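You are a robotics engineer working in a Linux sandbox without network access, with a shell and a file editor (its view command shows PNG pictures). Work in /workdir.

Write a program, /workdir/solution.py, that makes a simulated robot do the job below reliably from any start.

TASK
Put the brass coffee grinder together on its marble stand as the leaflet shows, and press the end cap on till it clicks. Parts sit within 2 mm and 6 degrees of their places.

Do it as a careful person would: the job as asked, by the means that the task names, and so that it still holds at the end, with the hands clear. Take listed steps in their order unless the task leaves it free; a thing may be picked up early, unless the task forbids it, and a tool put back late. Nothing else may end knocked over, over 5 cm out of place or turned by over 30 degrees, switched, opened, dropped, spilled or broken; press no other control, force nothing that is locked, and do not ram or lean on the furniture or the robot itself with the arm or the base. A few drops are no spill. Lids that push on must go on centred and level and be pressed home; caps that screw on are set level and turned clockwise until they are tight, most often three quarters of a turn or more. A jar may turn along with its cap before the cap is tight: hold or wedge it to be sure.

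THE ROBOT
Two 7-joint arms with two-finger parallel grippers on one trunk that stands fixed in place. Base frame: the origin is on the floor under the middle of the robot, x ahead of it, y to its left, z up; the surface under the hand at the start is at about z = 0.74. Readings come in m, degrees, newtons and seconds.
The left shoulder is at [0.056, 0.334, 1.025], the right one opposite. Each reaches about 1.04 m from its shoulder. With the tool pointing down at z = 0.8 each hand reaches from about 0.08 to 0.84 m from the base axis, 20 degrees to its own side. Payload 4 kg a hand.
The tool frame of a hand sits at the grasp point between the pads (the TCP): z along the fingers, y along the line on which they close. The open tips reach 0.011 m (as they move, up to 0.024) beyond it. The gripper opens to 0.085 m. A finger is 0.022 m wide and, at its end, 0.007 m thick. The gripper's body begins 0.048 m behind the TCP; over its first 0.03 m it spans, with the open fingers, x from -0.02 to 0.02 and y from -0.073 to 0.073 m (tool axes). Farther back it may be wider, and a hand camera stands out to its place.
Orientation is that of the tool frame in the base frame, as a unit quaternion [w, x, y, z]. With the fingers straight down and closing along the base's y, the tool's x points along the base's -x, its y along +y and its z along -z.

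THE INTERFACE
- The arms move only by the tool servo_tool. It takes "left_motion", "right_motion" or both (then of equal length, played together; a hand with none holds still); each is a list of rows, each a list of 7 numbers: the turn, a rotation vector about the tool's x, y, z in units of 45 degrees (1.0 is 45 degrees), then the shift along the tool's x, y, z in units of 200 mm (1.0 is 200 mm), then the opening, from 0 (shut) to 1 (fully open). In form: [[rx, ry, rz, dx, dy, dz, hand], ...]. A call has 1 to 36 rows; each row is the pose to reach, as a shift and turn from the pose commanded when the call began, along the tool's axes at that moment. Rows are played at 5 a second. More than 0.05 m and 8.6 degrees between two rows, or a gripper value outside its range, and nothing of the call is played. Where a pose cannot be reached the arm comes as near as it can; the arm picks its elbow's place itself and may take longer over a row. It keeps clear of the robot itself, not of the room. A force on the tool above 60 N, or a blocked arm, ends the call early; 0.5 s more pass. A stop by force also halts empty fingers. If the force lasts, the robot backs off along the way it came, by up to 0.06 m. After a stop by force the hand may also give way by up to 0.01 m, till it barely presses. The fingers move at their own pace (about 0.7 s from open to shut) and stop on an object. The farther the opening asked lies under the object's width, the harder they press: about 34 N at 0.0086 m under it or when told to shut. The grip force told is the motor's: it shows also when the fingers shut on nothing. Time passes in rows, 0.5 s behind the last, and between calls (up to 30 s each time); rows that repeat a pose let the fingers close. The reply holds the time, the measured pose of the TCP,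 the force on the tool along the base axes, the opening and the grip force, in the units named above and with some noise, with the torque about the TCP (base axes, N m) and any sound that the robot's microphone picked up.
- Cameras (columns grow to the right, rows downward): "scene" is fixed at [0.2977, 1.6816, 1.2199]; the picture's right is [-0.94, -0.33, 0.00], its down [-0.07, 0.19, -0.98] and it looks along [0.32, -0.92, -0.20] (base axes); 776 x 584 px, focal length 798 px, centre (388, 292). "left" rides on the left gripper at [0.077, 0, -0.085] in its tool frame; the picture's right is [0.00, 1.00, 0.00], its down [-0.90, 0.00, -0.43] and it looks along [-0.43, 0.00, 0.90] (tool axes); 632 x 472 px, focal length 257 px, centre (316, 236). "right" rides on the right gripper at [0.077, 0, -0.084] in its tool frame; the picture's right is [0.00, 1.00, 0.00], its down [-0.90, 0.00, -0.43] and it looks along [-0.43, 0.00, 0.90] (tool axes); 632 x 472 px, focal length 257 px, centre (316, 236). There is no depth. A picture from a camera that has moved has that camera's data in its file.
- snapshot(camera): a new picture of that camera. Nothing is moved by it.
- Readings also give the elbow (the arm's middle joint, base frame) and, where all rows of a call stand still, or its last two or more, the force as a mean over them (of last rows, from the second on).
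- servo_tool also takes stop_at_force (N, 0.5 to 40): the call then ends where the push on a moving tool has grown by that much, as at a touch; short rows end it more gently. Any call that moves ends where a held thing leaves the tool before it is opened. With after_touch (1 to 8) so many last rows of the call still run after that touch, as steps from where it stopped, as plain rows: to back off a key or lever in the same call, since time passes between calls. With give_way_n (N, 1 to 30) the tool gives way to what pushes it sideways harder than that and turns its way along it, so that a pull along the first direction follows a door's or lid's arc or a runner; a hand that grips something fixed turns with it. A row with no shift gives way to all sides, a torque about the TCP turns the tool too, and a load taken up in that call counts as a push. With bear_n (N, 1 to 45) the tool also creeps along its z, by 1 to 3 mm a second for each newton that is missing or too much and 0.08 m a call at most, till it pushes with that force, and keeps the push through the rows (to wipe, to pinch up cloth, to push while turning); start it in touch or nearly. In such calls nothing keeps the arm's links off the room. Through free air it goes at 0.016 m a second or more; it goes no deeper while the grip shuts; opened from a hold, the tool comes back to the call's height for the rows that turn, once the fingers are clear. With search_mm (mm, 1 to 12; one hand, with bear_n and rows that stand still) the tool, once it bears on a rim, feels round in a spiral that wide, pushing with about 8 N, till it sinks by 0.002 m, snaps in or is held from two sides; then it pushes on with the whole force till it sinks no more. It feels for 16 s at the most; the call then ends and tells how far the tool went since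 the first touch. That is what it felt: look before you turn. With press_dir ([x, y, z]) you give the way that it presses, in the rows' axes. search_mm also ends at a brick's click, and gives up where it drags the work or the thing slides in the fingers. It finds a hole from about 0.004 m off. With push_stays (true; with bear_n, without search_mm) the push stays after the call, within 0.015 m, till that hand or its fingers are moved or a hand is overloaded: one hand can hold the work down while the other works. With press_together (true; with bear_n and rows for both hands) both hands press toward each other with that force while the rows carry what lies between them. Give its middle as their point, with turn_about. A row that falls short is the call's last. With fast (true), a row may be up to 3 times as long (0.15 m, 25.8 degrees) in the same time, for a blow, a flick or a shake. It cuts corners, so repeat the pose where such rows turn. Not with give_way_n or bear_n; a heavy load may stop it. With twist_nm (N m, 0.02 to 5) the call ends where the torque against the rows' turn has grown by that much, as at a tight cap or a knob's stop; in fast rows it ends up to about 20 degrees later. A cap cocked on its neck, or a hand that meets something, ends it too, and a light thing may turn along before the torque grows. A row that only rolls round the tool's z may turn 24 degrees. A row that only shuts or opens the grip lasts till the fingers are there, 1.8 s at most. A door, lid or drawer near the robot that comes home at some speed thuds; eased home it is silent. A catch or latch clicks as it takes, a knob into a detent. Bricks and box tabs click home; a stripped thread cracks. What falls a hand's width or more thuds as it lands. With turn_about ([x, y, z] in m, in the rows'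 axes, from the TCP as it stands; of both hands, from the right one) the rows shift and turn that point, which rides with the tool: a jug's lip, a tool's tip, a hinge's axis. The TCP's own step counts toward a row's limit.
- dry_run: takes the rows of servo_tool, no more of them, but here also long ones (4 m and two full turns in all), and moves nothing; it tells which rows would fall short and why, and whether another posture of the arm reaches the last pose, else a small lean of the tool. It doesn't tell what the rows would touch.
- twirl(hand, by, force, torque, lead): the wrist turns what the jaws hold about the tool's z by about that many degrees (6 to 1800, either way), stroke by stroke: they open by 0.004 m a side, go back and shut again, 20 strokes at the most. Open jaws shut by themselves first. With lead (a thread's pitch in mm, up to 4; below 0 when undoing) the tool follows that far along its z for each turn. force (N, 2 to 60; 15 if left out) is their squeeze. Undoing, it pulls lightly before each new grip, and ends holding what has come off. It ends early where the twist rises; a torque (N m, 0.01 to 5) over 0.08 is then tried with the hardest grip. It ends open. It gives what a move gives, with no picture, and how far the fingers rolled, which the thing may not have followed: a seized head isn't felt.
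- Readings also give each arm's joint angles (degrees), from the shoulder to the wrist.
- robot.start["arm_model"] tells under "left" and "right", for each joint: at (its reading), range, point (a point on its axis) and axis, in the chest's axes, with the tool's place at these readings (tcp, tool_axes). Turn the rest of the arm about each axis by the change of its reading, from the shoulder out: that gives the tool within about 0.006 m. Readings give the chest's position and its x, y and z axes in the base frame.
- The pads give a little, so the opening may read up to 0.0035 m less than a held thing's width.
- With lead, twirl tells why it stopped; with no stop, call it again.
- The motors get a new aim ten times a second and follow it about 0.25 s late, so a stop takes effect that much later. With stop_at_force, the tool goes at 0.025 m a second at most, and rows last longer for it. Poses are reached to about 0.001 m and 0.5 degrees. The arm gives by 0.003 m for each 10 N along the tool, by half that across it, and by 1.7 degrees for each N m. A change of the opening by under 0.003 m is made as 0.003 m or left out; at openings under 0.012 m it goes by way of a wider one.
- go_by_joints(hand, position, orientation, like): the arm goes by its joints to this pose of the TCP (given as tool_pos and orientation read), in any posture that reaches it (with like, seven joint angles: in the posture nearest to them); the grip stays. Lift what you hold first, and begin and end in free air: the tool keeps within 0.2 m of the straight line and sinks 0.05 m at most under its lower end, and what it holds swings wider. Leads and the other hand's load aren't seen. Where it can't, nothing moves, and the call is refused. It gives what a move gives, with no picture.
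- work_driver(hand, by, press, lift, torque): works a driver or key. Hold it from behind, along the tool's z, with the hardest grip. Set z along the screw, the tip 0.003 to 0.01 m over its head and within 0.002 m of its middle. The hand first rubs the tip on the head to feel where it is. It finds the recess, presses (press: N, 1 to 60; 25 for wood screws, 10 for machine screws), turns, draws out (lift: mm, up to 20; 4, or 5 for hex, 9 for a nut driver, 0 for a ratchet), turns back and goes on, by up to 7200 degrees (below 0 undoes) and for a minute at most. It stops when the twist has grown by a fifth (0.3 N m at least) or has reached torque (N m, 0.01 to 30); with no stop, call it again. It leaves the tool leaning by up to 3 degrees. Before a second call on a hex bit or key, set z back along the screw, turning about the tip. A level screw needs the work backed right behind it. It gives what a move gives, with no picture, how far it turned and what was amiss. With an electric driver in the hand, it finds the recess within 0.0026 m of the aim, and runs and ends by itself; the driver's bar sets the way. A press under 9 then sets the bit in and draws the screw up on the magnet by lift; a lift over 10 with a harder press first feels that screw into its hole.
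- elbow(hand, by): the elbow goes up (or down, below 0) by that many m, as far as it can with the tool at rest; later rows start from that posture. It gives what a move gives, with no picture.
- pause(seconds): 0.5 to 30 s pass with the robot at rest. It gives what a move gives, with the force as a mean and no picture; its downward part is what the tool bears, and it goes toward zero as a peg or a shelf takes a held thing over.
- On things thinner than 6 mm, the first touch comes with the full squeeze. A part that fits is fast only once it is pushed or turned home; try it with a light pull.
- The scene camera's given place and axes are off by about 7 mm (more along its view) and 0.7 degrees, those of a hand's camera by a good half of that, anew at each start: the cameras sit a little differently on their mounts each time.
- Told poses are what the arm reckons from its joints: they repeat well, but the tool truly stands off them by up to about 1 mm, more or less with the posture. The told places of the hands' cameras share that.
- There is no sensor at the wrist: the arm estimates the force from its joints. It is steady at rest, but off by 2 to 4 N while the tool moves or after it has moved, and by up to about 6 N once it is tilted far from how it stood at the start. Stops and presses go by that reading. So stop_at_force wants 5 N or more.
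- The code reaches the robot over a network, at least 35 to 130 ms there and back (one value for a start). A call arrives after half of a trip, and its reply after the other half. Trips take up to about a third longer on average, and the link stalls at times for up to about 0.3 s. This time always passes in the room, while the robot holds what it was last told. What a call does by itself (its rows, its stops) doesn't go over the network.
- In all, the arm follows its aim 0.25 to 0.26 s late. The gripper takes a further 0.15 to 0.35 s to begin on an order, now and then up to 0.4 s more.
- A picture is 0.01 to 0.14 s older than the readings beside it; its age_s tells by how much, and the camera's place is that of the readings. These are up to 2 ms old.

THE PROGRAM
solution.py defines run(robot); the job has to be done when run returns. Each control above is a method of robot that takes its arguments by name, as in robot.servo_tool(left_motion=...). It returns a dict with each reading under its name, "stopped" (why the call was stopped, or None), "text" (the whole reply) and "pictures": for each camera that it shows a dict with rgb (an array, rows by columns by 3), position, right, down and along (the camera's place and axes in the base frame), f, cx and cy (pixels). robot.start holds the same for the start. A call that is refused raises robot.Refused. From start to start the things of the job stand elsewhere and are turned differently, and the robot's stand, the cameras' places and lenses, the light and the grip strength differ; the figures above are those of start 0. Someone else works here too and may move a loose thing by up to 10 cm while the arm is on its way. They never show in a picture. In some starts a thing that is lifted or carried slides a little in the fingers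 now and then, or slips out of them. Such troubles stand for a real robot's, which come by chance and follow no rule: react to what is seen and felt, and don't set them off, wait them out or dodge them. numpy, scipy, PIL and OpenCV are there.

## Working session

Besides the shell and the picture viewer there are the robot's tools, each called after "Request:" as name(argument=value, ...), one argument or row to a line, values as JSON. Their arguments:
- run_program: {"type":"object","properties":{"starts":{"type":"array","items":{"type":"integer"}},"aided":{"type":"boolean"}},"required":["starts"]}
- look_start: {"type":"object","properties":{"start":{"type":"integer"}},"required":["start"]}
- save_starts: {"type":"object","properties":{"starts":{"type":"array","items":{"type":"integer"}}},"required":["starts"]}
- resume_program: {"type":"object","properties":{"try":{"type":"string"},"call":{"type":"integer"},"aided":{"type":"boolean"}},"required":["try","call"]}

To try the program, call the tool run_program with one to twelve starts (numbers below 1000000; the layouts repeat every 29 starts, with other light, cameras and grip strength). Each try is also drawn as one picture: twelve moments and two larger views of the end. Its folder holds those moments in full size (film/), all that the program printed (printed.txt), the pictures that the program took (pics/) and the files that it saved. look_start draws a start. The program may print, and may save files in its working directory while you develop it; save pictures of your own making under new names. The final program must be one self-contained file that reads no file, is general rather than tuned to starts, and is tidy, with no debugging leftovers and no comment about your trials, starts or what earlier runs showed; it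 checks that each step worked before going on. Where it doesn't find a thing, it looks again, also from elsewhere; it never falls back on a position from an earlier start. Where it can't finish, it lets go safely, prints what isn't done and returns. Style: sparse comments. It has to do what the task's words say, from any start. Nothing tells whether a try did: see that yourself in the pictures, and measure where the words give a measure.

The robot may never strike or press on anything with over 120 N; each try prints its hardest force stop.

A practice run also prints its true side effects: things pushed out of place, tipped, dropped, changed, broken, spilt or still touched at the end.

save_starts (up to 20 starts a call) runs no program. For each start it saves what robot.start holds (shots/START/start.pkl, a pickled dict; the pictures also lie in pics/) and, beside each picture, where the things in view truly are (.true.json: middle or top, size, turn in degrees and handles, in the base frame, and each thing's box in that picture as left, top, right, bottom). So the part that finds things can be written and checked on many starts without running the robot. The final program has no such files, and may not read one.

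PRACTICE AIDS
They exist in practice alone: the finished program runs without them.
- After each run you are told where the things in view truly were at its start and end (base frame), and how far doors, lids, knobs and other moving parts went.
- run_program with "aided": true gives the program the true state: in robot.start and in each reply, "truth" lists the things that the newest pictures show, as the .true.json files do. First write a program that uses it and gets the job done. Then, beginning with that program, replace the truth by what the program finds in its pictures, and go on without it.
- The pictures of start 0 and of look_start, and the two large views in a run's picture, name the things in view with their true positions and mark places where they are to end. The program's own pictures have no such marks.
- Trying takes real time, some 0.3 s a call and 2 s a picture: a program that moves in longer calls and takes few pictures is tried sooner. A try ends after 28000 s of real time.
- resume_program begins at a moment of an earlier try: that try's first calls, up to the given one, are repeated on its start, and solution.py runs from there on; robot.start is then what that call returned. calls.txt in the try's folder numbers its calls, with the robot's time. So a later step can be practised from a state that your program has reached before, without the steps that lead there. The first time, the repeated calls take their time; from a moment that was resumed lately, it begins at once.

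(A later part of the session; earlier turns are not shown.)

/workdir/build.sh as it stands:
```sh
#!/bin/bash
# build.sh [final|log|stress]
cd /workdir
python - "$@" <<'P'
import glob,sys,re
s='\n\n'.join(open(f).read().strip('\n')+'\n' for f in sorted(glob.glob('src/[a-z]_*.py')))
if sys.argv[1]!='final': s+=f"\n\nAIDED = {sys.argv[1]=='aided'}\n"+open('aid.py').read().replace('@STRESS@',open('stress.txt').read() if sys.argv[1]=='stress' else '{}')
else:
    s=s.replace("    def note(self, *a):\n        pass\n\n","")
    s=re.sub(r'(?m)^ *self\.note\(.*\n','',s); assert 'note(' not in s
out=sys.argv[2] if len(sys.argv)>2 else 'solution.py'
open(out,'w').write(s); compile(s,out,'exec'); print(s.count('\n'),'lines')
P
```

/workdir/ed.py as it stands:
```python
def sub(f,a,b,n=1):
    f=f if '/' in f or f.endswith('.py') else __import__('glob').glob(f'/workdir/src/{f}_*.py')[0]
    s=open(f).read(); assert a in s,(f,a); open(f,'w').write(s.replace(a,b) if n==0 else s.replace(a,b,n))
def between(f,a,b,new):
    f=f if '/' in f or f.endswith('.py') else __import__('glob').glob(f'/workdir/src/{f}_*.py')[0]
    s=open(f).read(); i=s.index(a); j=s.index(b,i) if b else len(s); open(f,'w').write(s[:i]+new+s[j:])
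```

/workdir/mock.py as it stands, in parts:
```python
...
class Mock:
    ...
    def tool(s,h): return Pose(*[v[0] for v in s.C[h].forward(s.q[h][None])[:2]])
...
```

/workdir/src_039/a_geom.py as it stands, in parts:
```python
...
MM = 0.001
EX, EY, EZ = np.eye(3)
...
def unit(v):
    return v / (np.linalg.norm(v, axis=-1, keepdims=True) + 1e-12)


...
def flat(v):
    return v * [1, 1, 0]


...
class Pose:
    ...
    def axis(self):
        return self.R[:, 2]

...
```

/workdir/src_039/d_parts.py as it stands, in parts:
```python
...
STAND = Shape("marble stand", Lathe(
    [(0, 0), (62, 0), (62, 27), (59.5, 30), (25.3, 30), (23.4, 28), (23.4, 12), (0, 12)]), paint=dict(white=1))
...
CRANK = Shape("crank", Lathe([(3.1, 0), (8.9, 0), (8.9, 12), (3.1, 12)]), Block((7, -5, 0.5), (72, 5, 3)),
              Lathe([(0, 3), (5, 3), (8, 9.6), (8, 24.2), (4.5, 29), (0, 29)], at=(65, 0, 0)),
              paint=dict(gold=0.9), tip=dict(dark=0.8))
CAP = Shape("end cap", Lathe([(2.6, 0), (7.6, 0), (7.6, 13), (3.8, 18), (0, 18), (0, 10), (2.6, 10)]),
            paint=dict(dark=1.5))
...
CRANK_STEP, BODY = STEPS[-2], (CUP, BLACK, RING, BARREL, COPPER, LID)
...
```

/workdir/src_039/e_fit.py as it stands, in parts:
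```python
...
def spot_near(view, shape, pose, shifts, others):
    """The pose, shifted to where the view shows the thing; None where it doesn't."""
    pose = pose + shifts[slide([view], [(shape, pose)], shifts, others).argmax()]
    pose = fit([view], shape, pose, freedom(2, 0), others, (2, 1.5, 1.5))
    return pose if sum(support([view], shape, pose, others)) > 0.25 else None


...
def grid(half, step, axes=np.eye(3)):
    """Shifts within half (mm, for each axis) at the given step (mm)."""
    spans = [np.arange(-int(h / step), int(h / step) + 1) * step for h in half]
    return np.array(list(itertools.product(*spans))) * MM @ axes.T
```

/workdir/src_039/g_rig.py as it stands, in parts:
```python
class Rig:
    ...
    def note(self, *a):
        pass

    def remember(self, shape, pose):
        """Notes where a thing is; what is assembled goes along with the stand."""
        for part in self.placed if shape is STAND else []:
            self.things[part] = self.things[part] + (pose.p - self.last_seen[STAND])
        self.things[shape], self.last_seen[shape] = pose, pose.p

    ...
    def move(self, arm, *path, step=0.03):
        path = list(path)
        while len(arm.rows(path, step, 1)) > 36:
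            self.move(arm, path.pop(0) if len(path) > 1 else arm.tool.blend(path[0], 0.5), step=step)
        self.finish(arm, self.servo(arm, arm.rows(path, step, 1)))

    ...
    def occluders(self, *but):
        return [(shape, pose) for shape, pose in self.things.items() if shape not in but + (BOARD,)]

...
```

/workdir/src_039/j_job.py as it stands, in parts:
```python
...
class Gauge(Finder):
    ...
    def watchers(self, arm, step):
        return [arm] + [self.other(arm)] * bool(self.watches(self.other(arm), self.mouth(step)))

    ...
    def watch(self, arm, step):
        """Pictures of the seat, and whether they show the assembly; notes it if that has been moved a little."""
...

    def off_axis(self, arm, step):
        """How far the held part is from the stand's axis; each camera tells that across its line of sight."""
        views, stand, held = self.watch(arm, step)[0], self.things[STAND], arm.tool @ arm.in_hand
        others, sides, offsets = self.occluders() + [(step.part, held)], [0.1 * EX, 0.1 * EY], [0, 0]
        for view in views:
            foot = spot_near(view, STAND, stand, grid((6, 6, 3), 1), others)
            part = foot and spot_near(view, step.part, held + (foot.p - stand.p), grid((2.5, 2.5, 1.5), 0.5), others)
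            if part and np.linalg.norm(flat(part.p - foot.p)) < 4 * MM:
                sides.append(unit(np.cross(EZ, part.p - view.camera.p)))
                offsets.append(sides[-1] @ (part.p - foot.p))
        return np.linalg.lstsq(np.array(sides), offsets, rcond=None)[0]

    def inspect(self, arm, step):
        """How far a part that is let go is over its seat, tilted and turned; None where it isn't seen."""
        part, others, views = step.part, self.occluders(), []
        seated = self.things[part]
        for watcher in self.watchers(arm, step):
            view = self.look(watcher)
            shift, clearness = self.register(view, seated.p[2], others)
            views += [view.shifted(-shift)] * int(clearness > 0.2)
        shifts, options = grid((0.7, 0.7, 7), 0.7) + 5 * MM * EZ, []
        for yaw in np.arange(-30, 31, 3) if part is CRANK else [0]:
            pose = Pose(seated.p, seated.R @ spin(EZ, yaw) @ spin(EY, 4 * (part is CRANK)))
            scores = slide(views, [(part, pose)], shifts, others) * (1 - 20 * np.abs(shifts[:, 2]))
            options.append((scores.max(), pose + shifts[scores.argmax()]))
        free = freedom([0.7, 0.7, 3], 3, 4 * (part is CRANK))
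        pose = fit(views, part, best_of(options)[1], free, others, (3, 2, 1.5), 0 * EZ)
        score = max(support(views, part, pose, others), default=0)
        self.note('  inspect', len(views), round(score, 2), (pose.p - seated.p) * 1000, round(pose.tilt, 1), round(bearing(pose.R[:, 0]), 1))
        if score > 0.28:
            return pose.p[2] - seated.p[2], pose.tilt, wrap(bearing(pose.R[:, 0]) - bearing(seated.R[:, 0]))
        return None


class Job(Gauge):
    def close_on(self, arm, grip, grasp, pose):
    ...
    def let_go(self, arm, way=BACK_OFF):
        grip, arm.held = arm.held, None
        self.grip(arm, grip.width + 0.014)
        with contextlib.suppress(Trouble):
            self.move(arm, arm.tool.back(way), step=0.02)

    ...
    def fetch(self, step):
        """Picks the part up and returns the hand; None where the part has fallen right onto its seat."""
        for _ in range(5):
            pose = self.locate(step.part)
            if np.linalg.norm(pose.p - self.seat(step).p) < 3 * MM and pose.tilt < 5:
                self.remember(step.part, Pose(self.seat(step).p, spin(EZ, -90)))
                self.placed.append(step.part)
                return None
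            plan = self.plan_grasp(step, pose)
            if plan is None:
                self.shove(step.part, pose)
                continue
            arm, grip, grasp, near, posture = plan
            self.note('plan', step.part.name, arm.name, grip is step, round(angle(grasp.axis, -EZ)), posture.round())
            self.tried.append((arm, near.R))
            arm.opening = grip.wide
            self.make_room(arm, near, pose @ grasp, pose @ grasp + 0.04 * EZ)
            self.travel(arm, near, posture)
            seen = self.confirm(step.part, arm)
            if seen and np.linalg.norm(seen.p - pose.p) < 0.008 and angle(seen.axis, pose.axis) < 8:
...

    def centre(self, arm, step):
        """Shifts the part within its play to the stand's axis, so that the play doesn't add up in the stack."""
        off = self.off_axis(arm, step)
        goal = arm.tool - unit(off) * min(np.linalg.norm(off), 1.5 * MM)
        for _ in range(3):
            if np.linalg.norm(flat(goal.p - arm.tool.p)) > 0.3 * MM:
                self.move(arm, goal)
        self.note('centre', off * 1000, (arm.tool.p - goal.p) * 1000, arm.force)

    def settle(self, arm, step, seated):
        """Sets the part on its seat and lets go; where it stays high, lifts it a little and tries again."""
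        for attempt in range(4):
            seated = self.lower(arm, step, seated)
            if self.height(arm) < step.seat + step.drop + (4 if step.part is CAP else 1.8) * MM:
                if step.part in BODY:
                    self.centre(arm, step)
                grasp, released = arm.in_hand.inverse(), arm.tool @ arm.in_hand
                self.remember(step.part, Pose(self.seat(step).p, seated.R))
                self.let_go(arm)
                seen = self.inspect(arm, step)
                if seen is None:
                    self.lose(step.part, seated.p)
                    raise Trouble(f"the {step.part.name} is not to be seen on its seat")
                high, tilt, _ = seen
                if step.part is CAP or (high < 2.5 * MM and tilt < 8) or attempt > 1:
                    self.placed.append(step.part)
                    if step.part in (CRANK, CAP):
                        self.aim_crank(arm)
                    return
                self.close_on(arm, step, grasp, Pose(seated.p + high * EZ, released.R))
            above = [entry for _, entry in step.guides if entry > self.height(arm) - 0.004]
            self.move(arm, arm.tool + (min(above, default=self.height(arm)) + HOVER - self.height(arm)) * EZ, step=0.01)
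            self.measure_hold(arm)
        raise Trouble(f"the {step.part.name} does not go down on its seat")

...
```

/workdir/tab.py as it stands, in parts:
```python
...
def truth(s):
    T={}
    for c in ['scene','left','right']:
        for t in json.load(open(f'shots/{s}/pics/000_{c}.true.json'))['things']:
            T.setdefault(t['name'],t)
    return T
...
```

```bash
cd /workdir && export OMP_NUM_THREADS=1 && python - <<'P'
from ed import *
between('j','    def off_axis(self, arm, step):','    def inspect(self, arm, step):','''    def off_axis(self, arm, step, pose):
        """How far a part near this pose is from the stand's axis; each camera tells that across its line of sight."""
        stand, others = self.things[STAND], self.occluders(step.part) + [(step.part, pose)]
        sides, offsets = [0.1 * EX, 0.1 * EY], [0, 0]
        for view in map(self.look, self.watchers(arm, step)):
            foot = spot_near(view, STAND, stand, grid((6, 6, 3), 1), others)
            part = foot and spot_near(view, step.part, pose + (foot.p - stand.p), grid((2.5, 2.5, 1.5), 0.5), others)
            if part and np.linalg.norm(flat(part.p - foot.p)) < 4 * MM:
                sides.append(unit(np.cross(EZ, part.p - view.camera.p)))
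                offsets.append(sides[-1] @ (part.p - foot.p))
        return np.linalg.lstsq(np.array(sides), offsets, rcond=None)[0]

''')
between('j','    def centre(self, arm, step):','    def settle(self, arm, step, seated):','''    def nudge(self, arm, shift, most):
        goal = arm.tool + unit(shift) * min(np.linalg.norm(shift), most)
        for _ in range(3):
            if np.linalg.norm(flat(goal.p - arm.tool.p)) > 0.3 * MM:
                self.move(arm, goal)
        self.note('centre', -shift * 1000, (arm.tool.p - goal.p) * 1000, arm.force)

    def centre_cap(self, arm, step, grasp, cap):
        """Pressing draws the spindle aside within its play; takes the cap again and brings it over the stand's axis."""
        seated = self.things[CAP]
        for _ in range(3):
            off = self.off_axis(arm, step, seated)
            self.note('cap off', off * 1000, (np.array(self.truth['end cap']['centre']) - self.truth['marble stand']['centre']) * 1000)
            if np.linalg.norm(off) < 0.9 * MM:
                return
            self.close_on(arm, step, grasp, cap)
            with contextlib.suppress(Trouble):
                self.nudge(arm, flat(cap.p - (arm.tool @ arm.in_hand).p) - off, 2.5 * MM)
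            cap, arm.held = arm.tool @ arm.in_hand, step
            self.remember(CAP, seated)
            self.let_go(arm)

''')
sub('j','''                if step.part in BODY:
                    self.centre(arm, step)
''','''                if step.part in BODY:  # or else the play adds up in the stack
                    self.nudge(arm, -self.off_axis(arm, step, arm.tool @ arm.in_hand), 1.5 * MM)
''')
sub('j','''                    self.placed.append(step.part)
                    if step.part in (CRANK, CAP):
''','''                    self.placed.append(step.part)
                    if step.part is CAP and self.clicked:
                        with contextlib.suppress(Trouble):
                            self.centre_cap(arm, step, grasp, released)
                    if step.part in (CRANK, CAP):
''')
P
grep -n "^def unit" -A4 src/a_geom.py; grep -n "BACK_OFF" src/*.py | head -3; ./build.sh log && awk 'length>120' src/j_job.py | grep -v self.note
```

```text
35:def unit(v):
36-    return v / (np.linalg.norm(v, axis=-1, keepdims=True) + 1e-12)
37-
38-
39-def turn(rotvec):
src/h_plan.py:5:BACK_OFF, SHOVE = 0.065, 0.055
src/h_plan.py:69:                   for back in np.linspace(0, BACK_OFF, 4))
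src/h_plan.py:95:                near = tools[k].back(BACK_OFF)
2278 lines
```

```bash
cd /workdir && export OMP_NUM_THREADS=1 && python - <<'P'
from ed import *
between('j','    def off_axis(self, arm, step, pose):','    def inspect(self, arm, step):','''    def off_axis(self, views, part, pose):
        """How far a part near this pose is from the stand's axis; each view tells that across its line of sight."""
        stand, others = self.things[STAND], self.occluders(part) + [(part, pose)]
        sides, offsets = [0.1 * EX, 0.1 * EY], [0, 0]
        for view in views:
            foot = spot_near(view, STAND, stand, grid((6, 6, 3), 1), others)
            seen = foot and spot_near(view, part, pose + (foot.p - stand.p), grid((2.5, 2.5, 1.5), 0.5), others)
            if seen and np.linalg.norm(flat(seen.p - foot.p)) < 4 * MM:
                sides.append(unit(np.cross(EZ, seen.p - view.camera.p)))
                offsets.append(sides[-1] @ (seen.p - foot.p))
        return np.linalg.lstsq(np.array(sides), offsets, rcond=None)[0]

''')
sub('j','off = self.off_axis(arm, step, seated)','off = self.off_axis(map(self.look, self.watchers(arm, step)), CAP, seated)')
sub('j','''                    self.nudge(arm, -self.off_axis(arm, step, arm.tool @ arm.in_hand), 1.5 * MM)
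''','''                    off = self.off_axis(self.watch(arm, step)[0], step.part, arm.tool @ arm.in_hand)
                    self.nudge(arm, -off, 1.5 * MM)
''')
P
./build.sh log && awk 'length>120' src/j_job.py | grep -v self.note; python -m pyflakes solution.py 2>/dev/null | head
```

```text
2279 lines
```

Request:
run_program(
  starts=[4054,4055,4056,4057,4058,4059,4060,4061,4062,4063,4064,4065],
  aided=true,
)

```text
start 4054: the program ran to its end; ended at 678 s after 636 calls; force stops 0; side effects: none; picture: runs/041_start4054/film.png
truly, at the start (base frame, m): marble stand middle [0.56, -0.018, 0.767], turned -69.0 degrees; grinder cup middle [0.529, 0.409, 0.777], turned 155.0 degrees; black bearing middle [0.741, -0.07, 0.76], turned 29.0 degrees; burr spindle middle [0.67, -0.085, 0.827], turned -90.0 degrees; burr ring middle [0.768, 0.259, 0.764], turned -173.0 degrees; grinder barrel middle [0.58, -0.135, 0.783], turned -90.0 degrees; copper bearing middle [0.689, 0.167, 0.76], turned 114.0 degrees; domed lid middle [0.57, -0.308, 0.762], turned -16.0 degrees; red collar middle [0.591, 0.157, 0.756], turned 139.0 degrees; grinder crank middle [0.49, 0.218, 0.754], turned 98.0 degrees; end cap middle [0.687, -0.275, 0.761], turned 125.0 degrees; grinder board middle [0.685, 0.075, 0.753], turned -90.0 degrees
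truly, at the end (base frame, m): marble stand middle [0.56, -0.018, 0.767], turned -69.0 degrees; grinder cup middle [0.56, -0.019, 0.789], turned 136.0 degrees; black bearing middle [0.56, -0.018, 0.816], turned -3.0 degrees; burr ring middle [0.56, -0.019, 0.832], turned 142.0 degrees; grinder barrel middle [0.56, -0.018, 0.869], turned -89.0 degrees; copper bearing middle [0.561, -0.019, 0.902], turned 117.0 degrees; domed lid middle [0.561, -0.019, 0.916], turned -15.0 degrees; red collar middle [0.561, -0.019, 0.931], turned 156.0 degrees; grinder crank middle [0.56, -0.052, 0.947], turned -91.0 degrees; end cap middle [0.56, -0.019, 0.958], turned 150.0 degrees
truly, parts that move: brown mailer left inner wall turns from 90 (shut) to 0 (open) degrees: 0 at the start, 0 to 0 on the way, 0 at the end; brown mailer left wall top turns from 90 (shut) to 0 (open) degrees: 0 at the start, 0 to 0 on the way, 0 at the end; brown mailer left lid wing turns from 90 (shut) to 0 (open) degrees: 0 at the start, 0 to 0 on the way, 0 at the end
Trying again: the copper bearing slipped out of the fingers
Trying again: the crank slipped out of the fingers
placed 10 clicked True cpu 97

start 4055: the program ran to its end; ended at 571 s after 530 calls; force stops 0; side effects: none; picture: runs/041_start4055/film.png
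truly, at the start (base frame, m): marble stand middle [0.541, 0.049, 0.763], turned -44.0 degrees; grinder cup middle [0.693, 0.377, 0.777], turned 125.0 degrees; black bearing middle [0.775, -0.236, 0.76], turned 118.0 degrees; burr spindle middle [0.72, -0.135, 0.827], turned -90.0 degrees; burr ring middle [0.749, 0.102, 0.764], turned 159.0 degrees; grinder barrel middle [0.508, -0.271, 0.762], turned -95.0 degrees; copper bearing middle [0.804, 0.266, 0.76], turned 53.0 degrees; domed lid middle [0.669, -0.202, 0.762], turned -42.0 degrees; red collar middle [0.578, 0.343, 0.756], turned 46.0 degrees; grinder crank middle [0.808, 0.356, 0.766], turned -12.0 degrees; end cap middle [0.733, -0.363, 0.761], turned -29.0 degrees; grinder board middle [0.735, 0.025, 0.753], turned -90.0 degrees
truly, at the end (base frame, m): marble stand middle [0.5, 0.052, 0.755], turned -44.0 degrees; grinder cup middle [0.5, 0.053, 0.777], turned 79.0 degrees; black bearing middle [0.5, 0.052, 0.804], turned 179.0 degrees; burr ring middle [0.5, 0.053, 0.82], turned 128.0 degrees; grinder barrel middle [0.5, 0.053, 0.857], turned 120.0 degrees; copper bearing middle [0.5, 0.053, 0.89], turned -9.0 degrees; domed lid middle [0.5, 0.053, 0.904], turned -28.0 degrees; red collar middle [0.5, 0.053, 0.919], turned 47.0 degrees; grinder crank middle [0.5, 0.02, 0.936], turned -90.0 degrees; end cap middle [0.5, 0.053, 0.946], turned -14.0 degrees
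truly, parts that move: brown mailer left lid wing turns from 90 (shut) to 0 (open) degrees: 0 at the start, 0 to 0 on the way, 0 at the end; brown mailer left back ear turns from 90 (shut) to 0 (open) degrees: 0 at the start, 0 to 0 on the way, 0 at the end; brown mailer left inner wall turns from 90 (shut) to 0 (open) degrees: 0 at the start, 0 to 0 on the way, 0 at the end
placed 10 clicked True cpu 85

start 4056: the program ran to its end; ended at 610 s after 609 calls; force stops 0; side effects: none; picture: runs/041_start4056/film.png
truly, at the start (base frame, m): marble stand middle [0.681, -0.022, 0.767], turned 25.0 degrees; grinder cup middle [0.774, 0.351, 0.777], turned -18.0 degrees; black bearing middle [0.757, -0.285, 0.76], turned -110.0 degrees; burr spindle middle [0.72, -0.135, 0.827], turned -90.0 degrees; burr ring middle [0.784, 0.151, 0.764], turned 66.0 degrees; grinder barrel middle [0.512, -0.282, 0.763], turned 90.0 degrees; copper bearing middle [0.783, 0.266, 0.76], turned -16.0 degrees; domed lid middle [0.572, -0.362, 0.762], turned -137.0 degrees; red collar middle [0.591, 0.089, 0.756], turned 44.0 degrees; grinder crank middle [0.551, 0.139, 0.754], turned -88.0 degrees; end cap middle [0.783, -0.203, 0.761], turned -83.0 degrees; grinder board middle [0.735, 0.025, 0.753], turned -90.0 degrees
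truly, at the end (base frame, m): marble stand middle [0.681, -0.022, 0.767], turned 25.0 degrees; grinder cup middle [0.681, -0.023, 0.789], turned -49.0 degrees; black bearing middle [0.681, -0.023, 0.816], turned -95.0 degrees; burr ring middle [0.681, -0.022, 0.832], turned 50.0 degrees; grinder barrel middle [0.681, -0.023, 0.869], turned -60.0 degrees; copper bearing middle [0.681, -0.023, 0.902], turned -38.0 degrees; domed lid middle [0.681, -0.023, 0.916], turned -139.0 degrees; red collar middle [0.681, -0.023, 0.931], turned 56.0 degrees; grinder crank middle [0.682, -0.056, 0.948], turned -89.0 degrees; end cap middle [0.681, -0.023, 0.959], turned -68.0 degrees; grinder board middle [0.735, 0.025, 0.753], turned -90.0 degrees; grinder leaflet middle [1.033, -0.014, 0.873], turned -86.0 degrees
truly, parts that move: brown mailer left lid wing turns from 90 (shut) to 0 (open) degrees: 0 at the start, 0 to 0 on the way, 0 at the end
Trying again: the barrel slipped out of the fingers
<run_path>.Trouble: neither hand can get there
placed 10 clicked False cpu 88

start 4057: the program ran to its end; ended at 545 s after 549 calls; force stops 0; side effects: none; picture: runs/041_start4057/film.png
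truly, at the start (base frame, m): marble stand middle [0.606, 0.057, 0.767], turned -76.0 degrees; grinder cup middle [0.464, 0.214, 0.762], turned -88.0 degrees; black bearing middle [0.769, -0.295, 0.76], turned 46.0 degrees; burr spindle middle [0.67, -0.135, 0.827], turned -90.0 degrees; burr ring middle [0.636, 0.297, 0.764], turned -177.0 degrees; grinder barrel middle [0.486, -0.147, 0.771], turned 101.0 degrees; copper bearing middle [0.741, 0.261, 0.76], turned -163.0 degrees; domed lid middle [0.494, -0.286, 0.75], turned -103.0 degrees; red collar middle [0.593, 0.205, 0.756], turned -17.0 degrees; grinder crank middle [0.557, 0.288, 0.766], turned -160.0 degrees; end cap middle [0.664, -0.227, 0.761], turned 15.0 degrees
truly, at the end (base frame, m): marble stand middle [0.606, 0.057, 0.767], turned -76.0 degrees; grinder cup middle [0.607, 0.058, 0.789], turned -122.0 degrees; black bearing middle [0.606, 0.057, 0.816], turned 60.0 degrees; burr ring middle [0.606, 0.057, 0.832], turned 154.0 degrees; grinder barrel middle [0.606, 0.058, 0.869], turned -92.0 degrees; copper bearing middle [0.607, 0.057, 0.902], turned -163.0 degrees; domed lid middle [0.607, 0.057, 0.916], turned -163.0 degrees; red collar middle [0.607, 0.057, 0.931], turned -1.0 degrees; grinder crank middle [0.606, 0.024, 0.948], turned -90.0 degrees; end cap middle [0.606, 0.057, 0.958], turned 30.0 degrees
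truly, parts that move: brown mailer left inner wall turns from 90 (shut) to 0 (open) degrees: 0 at the start, 0 to 0 on the way, 0 at the end; brown mailer left wall top turns from 90 (shut) to 0 (open) degrees: 0 at the start, 0 to 0 on the way, 0 at the end; brown mailer left lid wing turns from 90 (shut) to 0 (open) degrees: 0 at the start, 0 to 0 on the way, 0 at the end
placed 10 clicked True cpu 86

start 4058: the program ran to its end; ended at 577 s after 576 calls; force stops 0; side effects: none; picture: runs/041_start4058/film.png
truly, at the start (base frame, m): marble stand middle [0.547, -0.022, 0.767], turned -116.0 degrees; grinder cup middle [0.564, 0.402, 0.777], turned -157.0 degrees; black bearing middle [0.741, -0.249, 0.76], turned 94.0 degrees; burr spindle middle [0.67, -0.085, 0.827], turned -90.0 degrees; burr ring middle [0.739, 0.326, 0.764], turned 123.0 degrees; grinder barrel middle [0.467, -0.236, 0.763], turned -79.0 degrees; copper bearing middle [0.716, 0.237, 0.76], turned 110.0 degrees; domed lid middle [0.56, -0.332, 0.762], turned -17.0 degrees; red collar middle [0.658, 0.358, 0.756], turned 139.0 degrees; grinder crank middle [0.493, 0.298, 0.761], turned -141.0 degrees; end cap middle [0.672, -0.301, 0.761], turned 171.0 degrees; grinder board middle [0.685, 0.075, 0.753], turned -90.0 degrees
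truly, at the end (base frame, m): marble stand middle [0.547, -0.022, 0.767], turned -116.0 degrees; grinder cup middle [0.547, -0.022, 0.789], turned -172.0 degrees; black bearing middle [0.547, -0.022, 0.816], turned 63.0 degrees; burr ring middle [0.547, -0.022, 0.832], turned 93.0 degrees; grinder barrel middle [0.547, -0.022, 0.869], turned -77.0 degrees; copper bearing middle [0.548, -0.022, 0.902], turned 92.0 degrees; domed lid middle [0.547, -0.021, 0.916], turned -47.0 degrees; red collar middle [0.547, -0.022, 0.931], turned 126.0 degrees; grinder crank middle [0.547, -0.054, 0.948], turned -90.0 degrees; end cap middle [0.548, -0.022, 0.958], turned 156.0 degrees
truly, parts that move: brown mailer left inner wall turns from 90 (shut) to 0 (open) degrees: 0 at the start, 0 to 0 on the way, 0 at the end; brown mailer left wall top turns from 90 (shut) to 0 (open) degrees: 0 at the start, 0 to 0 on the way, 0 at the end; brown mailer left lid wing turns from 90 (shut) to 0 (open) degrees: 0 at the start, 0 to 0 on the way, 0 at the end; brown mailer left back ear turns from 90 (shut) to 0 (open) degrees: 0 at the start, 0 to 0 on the way, 0 at the end
placed 10 clicked True cpu 80

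start 4059: the program ran to its end; ended at 546 s after 565 calls; force stops 0; side effects: none; picture: runs/041_start4059/film.png
truly, at the start (base frame, m): marble stand middle [0.625, 0.075, 0.767], turned -90.0 degrees; grinder cup middle [0.503, 0.172, 0.772], turned -51.0 degrees; black bearing middle [0.727, -0.103, 0.76], turned -90.0 degrees; burr spindle middle [0.67, -0.085, 0.827], turned -90.0 degrees; burr ring middle [0.748, 0.157, 0.764], turned 36.0 degrees; grinder barrel middle [0.615, -0.295, 0.783], turned 174.0 degrees; copper bearing middle [0.738, 0.243, 0.76], turned 57.0 degrees; domed lid middle [0.521, 0.016, 0.762], turned 87.0 degrees; red collar middle [0.637, 0.366, 0.756], turned -93.0 degrees; grinder crank middle [0.625, 0.468, 0.766], turned 148.0 degrees; end cap middle [0.707, -0.304, 0.761], turned -10.0 degrees; grinder board middle [0.685, 0.075, 0.753], turned -90.0 degrees
truly, at the end (base frame, m): marble stand middle [0.625, 0.075, 0.767], turned -90.0 degrees; grinder cup middle [0.626, 0.076, 0.789], turned -1.0 degrees; black bearing middle [0.625, 0.076, 0.816], turned -89.0 degrees; burr ring middle [0.625, 0.075, 0.832], turned 24.0 degrees; grinder barrel middle [0.625, 0.075, 0.869], turned 174.0 degrees; copper bearing middle [0.625, 0.075, 0.902], turned 41.0 degrees; domed lid middle [0.625, 0.075, 0.916], turned 118.0 degrees; red collar middle [0.625, 0.075, 0.931], turned -143.0 degrees; grinder crank middle [0.626, 0.043, 0.948], turned -89.0 degrees; end cap middle [0.626, 0.076, 0.958], turned -26.0 degrees
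truly, parts that move: brown mailer left inner wall turns from 90 (shut) to 0 (open) degrees: 0 at the start, 0 to 0 on the way, 0 at the end; brown mailer left wall top turns from 90 (shut) to 0 (open) degrees: 0 at the start, 0 to 0 on the way, 0 at the end; brown mailer left lid wing turns from 90 (shut) to 0 (open) degrees: 0 at the start, 0 to 0 on the way, 0 at the end
placed 10 clicked True cpu 102

start 4060: the program ran to its end; ended at 576 s after 538 calls; force stops 0; side effects: none; picture: runs/041_start4060/film.png
truly, at the start (base frame, m): marble stand middle [0.488, -0.061, 0.763], turned -44.0 degrees; grinder cup middle [0.729, 0.416, 0.777], turned 58.0 degrees; black bearing middle [0.659, -0.347, 0.757], turned -109.0 degrees; burr spindle middle [0.67, -0.085, 0.827], turned -90.0 degrees; burr ring middle [0.77, 0.336, 0.764], turned 131.0 degrees; grinder barrel middle [0.523, -0.198, 0.783], turned -37.0 degrees; copper bearing middle [0.694, 0.214, 0.76], turned 0.0 degrees; domed lid middle [0.486, 0.077, 0.75], turned 107.0 degrees; red collar middle [0.552, 0.301, 0.756], turned 14.0 degrees; grinder crank middle [0.642, 0.476, 0.766], turned -157.0 degrees; end cap middle [0.671, -0.127, 0.761], turned -161.0 degrees; grinder board middle [0.685, 0.075, 0.753], turned -90.0 degrees; turkish delight box middle [0.764, -0.41, 0.751], turned 6.0 degrees
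truly, at the end (base frame, m): marble stand middle [0.45, -0.059, 0.755], turned -44.0 degrees; grinder cup middle [0.45, -0.06, 0.777], turned -1.0 degrees; black bearing middle [0.451, -0.059, 0.804], turned -105.0 degrees; burr ring middle [0.45, -0.059, 0.82], turned 87.0 degrees; grinder barrel middle [0.451, -0.059, 0.857], turned -52.0 degrees; copper bearing middle [0.45, -0.059, 0.89], turned -29.0 degrees; domed lid middle [0.45, -0.059, 0.904], turned 121.0 degrees; red collar middle [0.45, -0.059, 0.919], turned -18.0 degrees; grinder crank middle [0.451, -0.092, 0.936], turned -90.0 degrees; end cap middle [0.451, -0.059, 0.947], turned 174.0 degrees
truly, parts that move: brown mailer left inner wall turns from 90 (shut) to 0 (open) degrees: 0 at the start, 0 to 0 on the way, 0 at the end; brown mailer left wall top turns from 90 (shut) to 0 (open) degrees: 0 at the start, 0 to 0 on the way, 0 at the end; brown mailer left lid wing turns from 90 (shut) to 0 (open) degrees: 0 at the start, 0 to 0 on the way, 0 at the end
placed 10 clicked True cpu 84

start 4061: the program ran to its end; ended at 528 s after 527 calls; force stops 0; side effects: none; picture: runs/041_start4061/film.png
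truly, at the start (base frame, m): marble stand middle [0.539, -0.189, 0.767], turned 13.0 degrees; grinder cup middle [0.563, 0.083, 0.777], turned -125.0 degrees; black bearing middle [0.738, -0.378, 0.76], turned 66.0 degrees; burr spindle middle [0.67, -0.185, 0.827], turned -90.0 degrees; burr ring middle [0.743, 0.198, 0.764], turned 55.0 degrees; grinder barrel middle [0.487, -0.062, 0.771], turned -167.0 degrees; copper bearing middle [0.75, 0.064, 0.76], turned -154.0 degrees; domed lid middle [0.523, -0.313, 0.762], turned -47.0 degrees; red collar middle [0.453, 0.225, 0.744], turned -108.0 degrees; grinder crank middle [0.601, 0.359, 0.766], turned -160.0 degrees; end cap middle [0.727, -0.218, 0.761], turned 36.0 degrees; grinder board middle [0.685, -0.025, 0.753], turned -90.0 degrees; turkish delight box middle [0.764, -0.51, 0.751], turned 6.0 degrees
truly, at the end (base frame, m): marble stand middle [0.539, -0.189, 0.767], turned 13.0 degrees; grinder cup middle [0.539, -0.189, 0.789], turned -141.0 degrees; black bearing middle [0.539, -0.189, 0.816], turned 115.0 degrees; burr ring middle [0.538, -0.189, 0.832], turned -110.0 degrees; grinder barrel middle [0.539, -0.189, 0.869], turned -165.0 degrees; copper bearing middle [0.539, -0.189, 0.902], turned -168.0 degrees; domed lid middle [0.539, -0.189, 0.916], turned -16.0 degrees; red collar middle [0.539, -0.189, 0.931], turned -38.0 degrees; grinder crank middle [0.539, -0.221, 0.948], turned -90.0 degrees; end cap middle [0.539, -0.188, 0.958], turned 66.0 degrees
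truly, parts that move: brown mailer left inner wall turns from 90 (shut) to 0 (open) degrees: 0 at the start, 0 to 0 on the way, 0 at the end; brown mailer left lid wing turns from 90 (shut) to 0 (open) degrees: 0 at the start, 0 to 0 on the way, 0 at the end; brown mailer left back ear turns from 90 (shut) to 0 (open) degrees: 0 at the start, 0 to 0 on the way, 0 at the end
placed 10 clicked True cpu 98

start 4062: the program ran to its end; ended at 683 s after 679 calls; force stops 0; side effects: none; picture: runs/041_start4062/film.png
truly, at the start (base frame, m): marble stand middle [0.623, 0.133, 0.767], turned -8.0 degrees; grinder cup middle [0.599, 0.453, 0.777], turned 78.0 degrees; black bearing middle [0.736, -0.259, 0.76], turned -34.0 degrees; burr spindle middle [0.67, -0.085, 0.827], turned -90.0 degrees; burr ring middle [0.767, 0.222, 0.764], turned 16.0 degrees; grinder barrel middle [0.468, -0.02, 0.763], turned 81.0 degrees; copper bearing middle [0.717, 0.301, 0.76], turned -46.0 degrees; domed lid middle [0.591, -0.067, 0.762], turned 66.0 degrees; red collar middle [0.623, 0.363, 0.756], turned 51.0 degrees; grinder crank middle [0.567, 0.301, 0.766], turned 46.0 degrees; end cap middle [0.643, -0.143, 0.761], turned -73.0 degrees; grinder board middle [0.685, 0.075, 0.753], turned -90.0 degrees
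truly, at the end (base frame, m): marble stand middle [0.624, 0.133, 0.767], turned -7.0 degrees; grinder cup middle [0.624, 0.133, 0.789], turned 61.0 degrees; black bearing middle [0.624, 0.133, 0.816], turned 117.0 degrees; burr ring middle [0.624, 0.132, 0.832], turned -14.0 degrees; grinder barrel middle [0.624, 0.132, 0.869], turned -59.0 degrees; copper bearing middle [0.624, 0.132, 0.902], turned -60.0 degrees; domed lid middle [0.625, 0.132, 0.916], turned 38.0 degrees; red collar middle [0.625, 0.132, 0.931], turned 37.0 degrees; grinder crank middle [0.624, 0.099, 0.947], turned -90.0 degrees; end cap middle [0.625, 0.132, 0.958], turned -59.0 degrees
truly, parts that move: brown mailer left inner wall turns from 90 (shut) to 0 (open) degrees: 0 at the start, 0 to 0 on the way, 0 at the end; brown mailer left wall top turns from 90 (shut) to 0 (open) degrees: 0 at the start, 0 to 0 on the way, 0 at the end; brown mailer left lid wing turns from 90 (shut) to 0 (open) degrees: 0 at the start, 0 to 0 on the way, 0 at the end; brown mailer left back ear turns from 90 (shut) to 0 (open) degrees: 0 at the start, 0 to 0 on the way, 0 at the end
placed 10 clicked True cpu 89

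start 4063: the program ran to its end; ended at 658 s after 617 calls; force stops 0; side effects: none; picture: runs/041_start4063/film.png
truly, at the start (base frame, m): marble stand middle [0.499, 0.038, 0.764], turned 79.0 degrees; grinder cup middle [0.502, 0.205, 0.771], turned 80.0 degrees; black bearing middle [0.731, -0.225, 0.76], turned -123.0 degrees; burr spindle middle [0.67, -0.135, 0.827], turned -90.0 degrees; burr ring middle [0.649, 0.212, 0.764], turned -116.0 degrees; grinder barrel middle [0.529, -0.148, 0.783], turned 153.0 degrees; copper bearing middle [0.753, 0.236, 0.76], turned -1.0 degrees; domed lid middle [0.537, -0.336, 0.762], turned -99.0 degrees; red collar middle [0.583, 0.43, 0.756], turned 96.0 degrees; grinder crank middle [0.497, 0.34, 0.762], turned 13.0 degrees; end cap middle [0.665, -0.265, 0.761], turned -131.0 degrees; grinder board middle [0.685, 0.025, 0.753], turned -90.0 degrees
truly, at the end (base frame, m): marble stand middle [0.54, 0.04, 0.767], turned 76.0 degrees; grinder cup middle [0.54, 0.039, 0.789], turned 46.0 degrees; black bearing middle [0.541, 0.039, 0.816], turned -177.0 degrees; burr ring middle [0.541, 0.039, 0.832], turned -129.0 degrees; grinder barrel middle [0.542, 0.039, 0.869], turned -41.0 degrees; copper bearing middle [0.542, 0.039, 0.902], turned -58.0 degrees; domed lid middle [0.542, 0.039, 0.916], turned -126.0 degrees; red collar middle [0.542, 0.039, 0.931], turned 99.0 degrees; grinder crank middle [0.541, 0.005, 0.947], turned -91.0 degrees; end cap middle [0.542, 0.038, 0.958], turned -156.0 degrees
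truly, parts that move: brown mailer left inner wall turns from 90 (shut) to 0 (open) degrees: 0 at the start, 0 to 0 on the way, 0 at the end; brown mailer left wall top turns from 90 (shut) to 0 (open) degrees: 0 at the start, 0 to 0 on the way, 0 at the end; brown mailer left lid wing turns from 90 (shut) to 0 (open) degrees: 0 at the start, 0 to 0 on the way, 0 at the end
Trying again: the cup slipped out of the fingers
Trying again: the copper bearing slipped out of the fingers
placed 10 clicked True cpu 99

start 4064: the program ran to its end; ended at 674 s after 605 calls; force stops 0; side effects: none; picture: runs/041_start4064/film.png
truly, at the start (base frame, m): marble stand middle [0.602, -0.004, 0.767], turned -95.0 degrees; grinder cup middle [0.525, 0.289, 0.777], turned 25.0 degrees; black bearing middle [0.761, -0.306, 0.76], turned -172.0 degrees; burr spindle middle [0.67, -0.185, 0.827], turned -90.0 degrees; burr ring middle [0.76, 0.059, 0.764], turned 16.0 degrees; grinder barrel middle [0.459, -0.39, 0.762], turned 85.0 degrees; copper bearing middle [0.74, 0.233, 0.76], turned -29.0 degrees; domed lid middle [0.596, -0.395, 0.762], turned 119.0 degrees; red collar middle [0.703, 0.374, 0.756], turned -167.0 degrees; grinder crank middle [0.497, 0.165, 0.762], turned 141.0 degrees; end cap middle [0.72, -0.368, 0.761], turned 159.0 degrees; grinder board middle [0.685, -0.025, 0.753], turned -90.0 degrees
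truly, at the end (base frame, m): marble stand middle [0.602, -0.004, 0.767], turned -95.0 degrees; grinder cup middle [0.602, -0.005, 0.789], turned 24.0 degrees; black bearing middle [0.602, -0.004, 0.816], turned 83.0 degrees; burr ring middle [0.603, -0.004, 0.832], turned -13.0 degrees; grinder barrel middle [0.603, -0.004, 0.869], turned -42.0 degrees; copper bearing middle [0.603, -0.004, 0.902], turned -20.0 degrees; domed lid middle [0.603, -0.005, 0.916], turned 180.0 degrees; red collar middle [0.603, -0.004, 0.931], turned -174.0 degrees; grinder crank middle [0.603, -0.037, 0.948], turned -90.0 degrees; end cap middle [0.603, -0.004, 0.958], turned -156.0 degrees
truly, parts that move: brown mailer left inner wall turns from 90 (shut) to 0 (open) degrees: 0 at the start, 0 to 0 on the way, 0 at the end; brown mailer left lid wing turns from 90 (shut) to 0 (open) degrees: 0 at the start, 0 to 0 on the way, 0 at the end
Trying again: the fingers did not close on the copper bearing
Trying again: the crank slipped out of the fingers
placed 10 clicked True cpu 108

start 4065: the program ran to its end; ended at 572 s after 533 calls; force stops 0; side effects: none; picture: runs/041_start4065/film.png
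truly, at the start (base frame, m): marble stand middle [0.607, 0.047, 0.767], turned -102.0 degrees; grinder cup middle [0.531, 0.165, 0.765], turned -24.0 degrees; black bearing middle [0.727, -0.348, 0.76], turned 54.0 degrees; burr spindle middle [0.72, -0.135, 0.827], turned -90.0 degrees; burr ring middle [0.72, 0.195, 0.764], turned -38.0 degrees; grinder barrel middle [0.653, -0.079, 0.783], turned -6.0 degrees; copper bearing middle [0.796, 0.246, 0.76], turned -164.0 degrees; domed lid middle [0.632, -0.215, 0.762], turned 179.0 degrees; red collar middle [0.743, 0.431, 0.756], turned 32.0 degrees; grinder crank middle [0.779, 0.349, 0.766], turned 27.0 degrees; end cap middle [0.775, -0.251, 0.761], turned 156.0 degrees
truly, at the end (base frame, m): marble stand middle [0.607, 0.047, 0.767], turned -102.0 degrees; grinder cup middle [0.607, 0.046, 0.789], turned -24.0 degrees; black bearing middle [0.608, 0.047, 0.816], turned -3.0 degrees; burr ring middle [0.606, 0.047, 0.832], turned -52.0 degrees; grinder barrel middle [0.607, 0.047, 0.869], turned -6.0 degrees; copper bearing middle [0.607, 0.047, 0.902], turned 167.0 degrees; domed lid middle [0.607, 0.047, 0.916], turned 165.0 degrees; red collar middle [0.607, 0.047, 0.931], turned -10.0 degrees; grinder crank middle [0.608, 0.014, 0.948], turned -90.0 degrees; end cap middle [0.608, 0.047, 0.958], turned -173.0 degrees
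truly, parts that move: brown mailer left lid wing turns from 90 (shut) to 0 (open) degrees: 0 at the start, 0 to 0 on the way, 0 at the end; brown mailer left inner wall turns from 90 (shut) to 0 (open) degrees: 0 at the start, 0 to 0 on the way, 0 at the end
placed 10 clicked True cpu 91
```

```bash
cd /workdir && export OMP_NUM_THREADS=1 && ls runs | grep -E '^04[0-9]' | tr '\n' ' '; echo; sed -n '/===== end cap/,$p' runs/041_start4056/notes.txt | cut -c1-200; echo; for d in runs/041_*; do echo $d; sed -n '/===== end cap/,$p' $d/notes.txt | grep -E "cap off|centre|eased" | cut -c1-140; done
```

```text
041_start4054 041_start4055 041_start4056 041_start4057 041_start4058 041_start4059 041_start4060 041_start4061 041_start4062 041_start4063 041_start4064 041_start4065 
[535 554s] ===== end cap
[535 554s] POSE end cap tilt 0 true 0 [-0.1  0.5  0. ]
[535 554s] plan end cap right True 30 [-13.  66. -25.  44.  -7.  66. -99.]
[537 557s] confirm end cap 1.07 [ 0.4  0.8 -0. ] 0
[542 564s] hold 0.54 [-0.4  0.1  0.7] [-0.1 -0.7  0.1]
[548 574s] hold 0.59 [-0.1  0.   0.3] [-0.   0.3  0. ]
[550 574s]   watch 0.35 [ 0.  -1.5  0. ]
[556 577s]   watch 0.35 [ 0.  -1.5  0. ]
[556 577s]   mouth [-0.7 -0.3 -0.7] 0.48 [-0.6 -0.1 -0. ]
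[556 577s]   mouth [ 0.3 -2.3 -0.3] 0.49 [-0.3 -0.2 -0. ]
[556 577s]   held 0.8 [ 0.  -0.8  0.3]
[556 577s] align spindle [ 2.3 -0.4  8.6] 1.6
[560 580s]   moved [-0.9  0.4 -0.9]
[562 580s]   watch 0.35 [ 0.  -1.5  0. ]
[562 580s]   mouth [-0.7  0.  -0.3] 0.51 [-0.5 -0.1 -0. ]
[562 580s]   mouth [ 0.3 -2.   0. ] 0.49 [-0.2 -0.2  0. ]
[562 580s]   held 0.72 [ 0.   0.1 -0.1]
[562 580s] align spindle [-1.2  0.3  2.6] 0.4
[566 583s]   moved [-0.4  0.6 -0.3]
[568 583s]   watch 0.36 [ 0.  -1.5  0. ]
[568 583s]   mouth [-0.7 -0.7  0. ] 0.5 [-0.5 -0.1 -0. ]
[568 583s]   mouth [ 0. -2.  0.] 0.49 [-0.1 -0.1  0. ]
[568 583s]   held 0.77 [ 0.1 -0.7  0.5]
[568 583s] align spindle [-0.2  0.7  3.9] 0.1
[572 586s]   moved [-0.4  0.7  0.3]
[574 587s] entered 0 -4.7 [ 0.3 -0.2 -0.2]
[576 589s] lowered 1.2 [-0.9  1.   3.4]
[578 590s]    push [ 0.2  0.2 -0.1] [0.1 0.2 4.7]
[580 591s]    push [-0.2  0.2 -0.2] [0.4 0.3 6.4]
[582 592s]    push [ 0.3  0.4 -0.2] [-0.5 -0.1  8.8]
[584 594s]    push [ 0.9  0.3 -0.3] [-0.3  0.  11. ]
[586 595s]    push [-0.1 -0.1 -0.3] [-0.2  0.5 13.3]
[588 596s]    push [ 0.3  0.9 -0.2] [-0.9  0.  15.9]
[590 598s]    push [ 0.3  0.6 -0.3] [-0.8  0.2 17.7]
[592 599s]    push [ 0.  -0.1 -0.9] [-1.   0.4 19.5]
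[594 600s]    push [ 0.9 -0.1 -1.3] [-0.8  0.  20.2]
[596 601s]    push [ 0.4 -0.1 -2.3] [-0.3 -0.2 22.1]
[598 602s]    push [-0.3  0.2 -3. ] [-0.5 -0.3 23.2]
[600 604s]    push [-0.1  0.2 -4.8] [-0.4  0.2 24.1]
[602 606s]    eased [ 0.3  0.7 -4.4] [-0.5  0.2  4.2]
[602 606s] pushed -3.2 [-0.5  0.2  4.2]
[607 609s]   inspect 2 0.59 [-0.2 -0.1 -0.2] 0.3 14.8
[607 609s] TRUE end cap [ 0. -1.] z 1 tilt 0 yaw -68.0
[609 609s]   inspect 2 0.5 [-0.2 -0.2 -0.4] 4.4 -88.6
[609 609s] TRUE grinder crank [  1. -34.] z -6 tilt 5 yaw -89.0
[609 609s] TROUBLE neither hand can get there
[609 609s] Traceback (most recent call last):
  File "solution.py", line 2275, in run
    job.work()
    ~~~~~~~~^^
  File "solution.py", line 2141, in work
    self.press_cap()
    ~~~~~~~~~~~~~~^^
  File "solution.py", line 2062, in press_cap
    arm, path, posture = self.easiest(paths, 0, self.obstacles())
                         ~~~~~~~~~~~~^^^^^^^^^^^^^^^^^^^^^^^^^^^^
  File "solution.py", line 1226, in easiest
    raise Trouble("neither hand can get there")
<run_path>.Trouble: neither hand can get there


runs/041_start4054
[584 629s]    eased [ 0.4  0.1 -2.2] [0.8 0.8 1.1]
[591 632s] cap off [ 2.1 -1.2  0. ] [  2.  -2. 191.]
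[602 642s] centre [ 3.1 -0.5  0. ] [-0.3 -0.1  0.1] [0.9 0.1 1.7]
[607 646s] cap off [ 1.2 -0.8  0. ] [  1.  -1. 191.]
[614 653s] centre [ 2.4 -0.2  0. ] [ 0.3 -0.1  0. ] [-0.3 -0.4  2.5]
[619 657s] cap off [ 1.2 -0.8  0. ] [  1.  -1. 191.]
[628 665s] centre [ 1.6 -0.5  0. ] [0.  0.3 0.1] [ 2.1 -1.2  3.3]
runs/041_start4055
[517 550s]    eased [ 0.1 -0.1 -1.5] [-1.1 -1.6  2.8]
[524 553s] cap off [ 0.1 -0.   0. ] [  0.   1. 191.]
runs/041_start4056
[602 606s]    eased [ 0.3  0.7 -4.4] [-0.5  0.2  4.2]
runs/041_start4057
[521 519s]    eased [ 0.5  0.7 -1.5] [ 2.5 -1.  -0.1]
[528 522s] cap off [ 0.8 -0.8  0. ] [  1.   0. 191.]
[539 532s] centre [ 1.2 -0.9  0. ] [-0.1  0.3  0.1] [ 1.9 -2.1 -2.3]
[544 535s] cap off [-0.2 -0.4  0. ] [  0.   0. 191.]
runs/041_start4058
[552 554s]    eased [ 0.9  0.1 -1.4] [-0.4 -1.3  3.5]
[559 557s] cap off [ 0.8 -0.6  0. ] [  1.   0. 191.]
[566 564s] centre [ 0.8 -0.6  0. ] [ 0.1 -0.1  0. ] [-0.1 -1.5 -0.4]
[571 567s] cap off [0.7 0.3 0. ] [  1.   0. 191.]
runs/041_start4059
[553 532s]    eased [ 0.7  0.9 -1.8] [-0.6 -1.6  4. ]
[560 536s] cap off [0.4 0.4 0. ] [  1.   1. 191.]
runs/041_start4060
[526 563s]    eased [ 0.6  0.1 -3.4] [-0.8  0.   3.2]
[533 566s] cap off [ 0.2 -0.5  0. ] [  1.   0. 192.]
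runs/041_start4061
[514 517s]    eased [ 0.   0.5 -1.5] [0.3 0.3 5.5]
[521 520s] cap off [0.5 0.2 0. ] [  0.   1. 191.]
runs/041_start4062
[666 668s]    eased [ 0.5 -0.2 -1.2] [-0.8 -1.   3.5]
[673 672s] cap off [ 0.5 -0.7  0. ] [  1.  -1. 191.]
runs/041_start4063
[578 623s]    eased [ 0.1  0.5 -3.4] [-0.6 -0.8  3. ]
[612 648s]    eased [ 0.7  0.8 -1.2] [-0.4 -0.2  4.1]
runs/041_start4064
[563 637s]    eased [ 1.1  0.  -2.8] [-1.3  1.   1.7]
[570 640s] cap off [ 2.1 -1.3  0. ] [  2.  -1. 191.]
[581 650s] centre [ 2.6 -1.1  0. ] [ 0.6 -0.6 -0.1] [ 1.3  2.  -0.8]
[586 654s] cap off [1.5 0.1 0. ] [  2.   0. 191.]
[595 661s] centre [ 0.9 -0.3 -0. ] [-0.  -0.3 -0.2] [ 1.2  0.6 -1.9]
[600 664s] cap off [0.8 0.  0. ] [  1.   0. 191.]
runs/041_start4065
[520 557s]    eased [ 0.6 -0.1 -1.8] [1.  0.1 6.3]
[527 561s] cap off [0.1 0.  0. ] [  1.   0. 191.]
```

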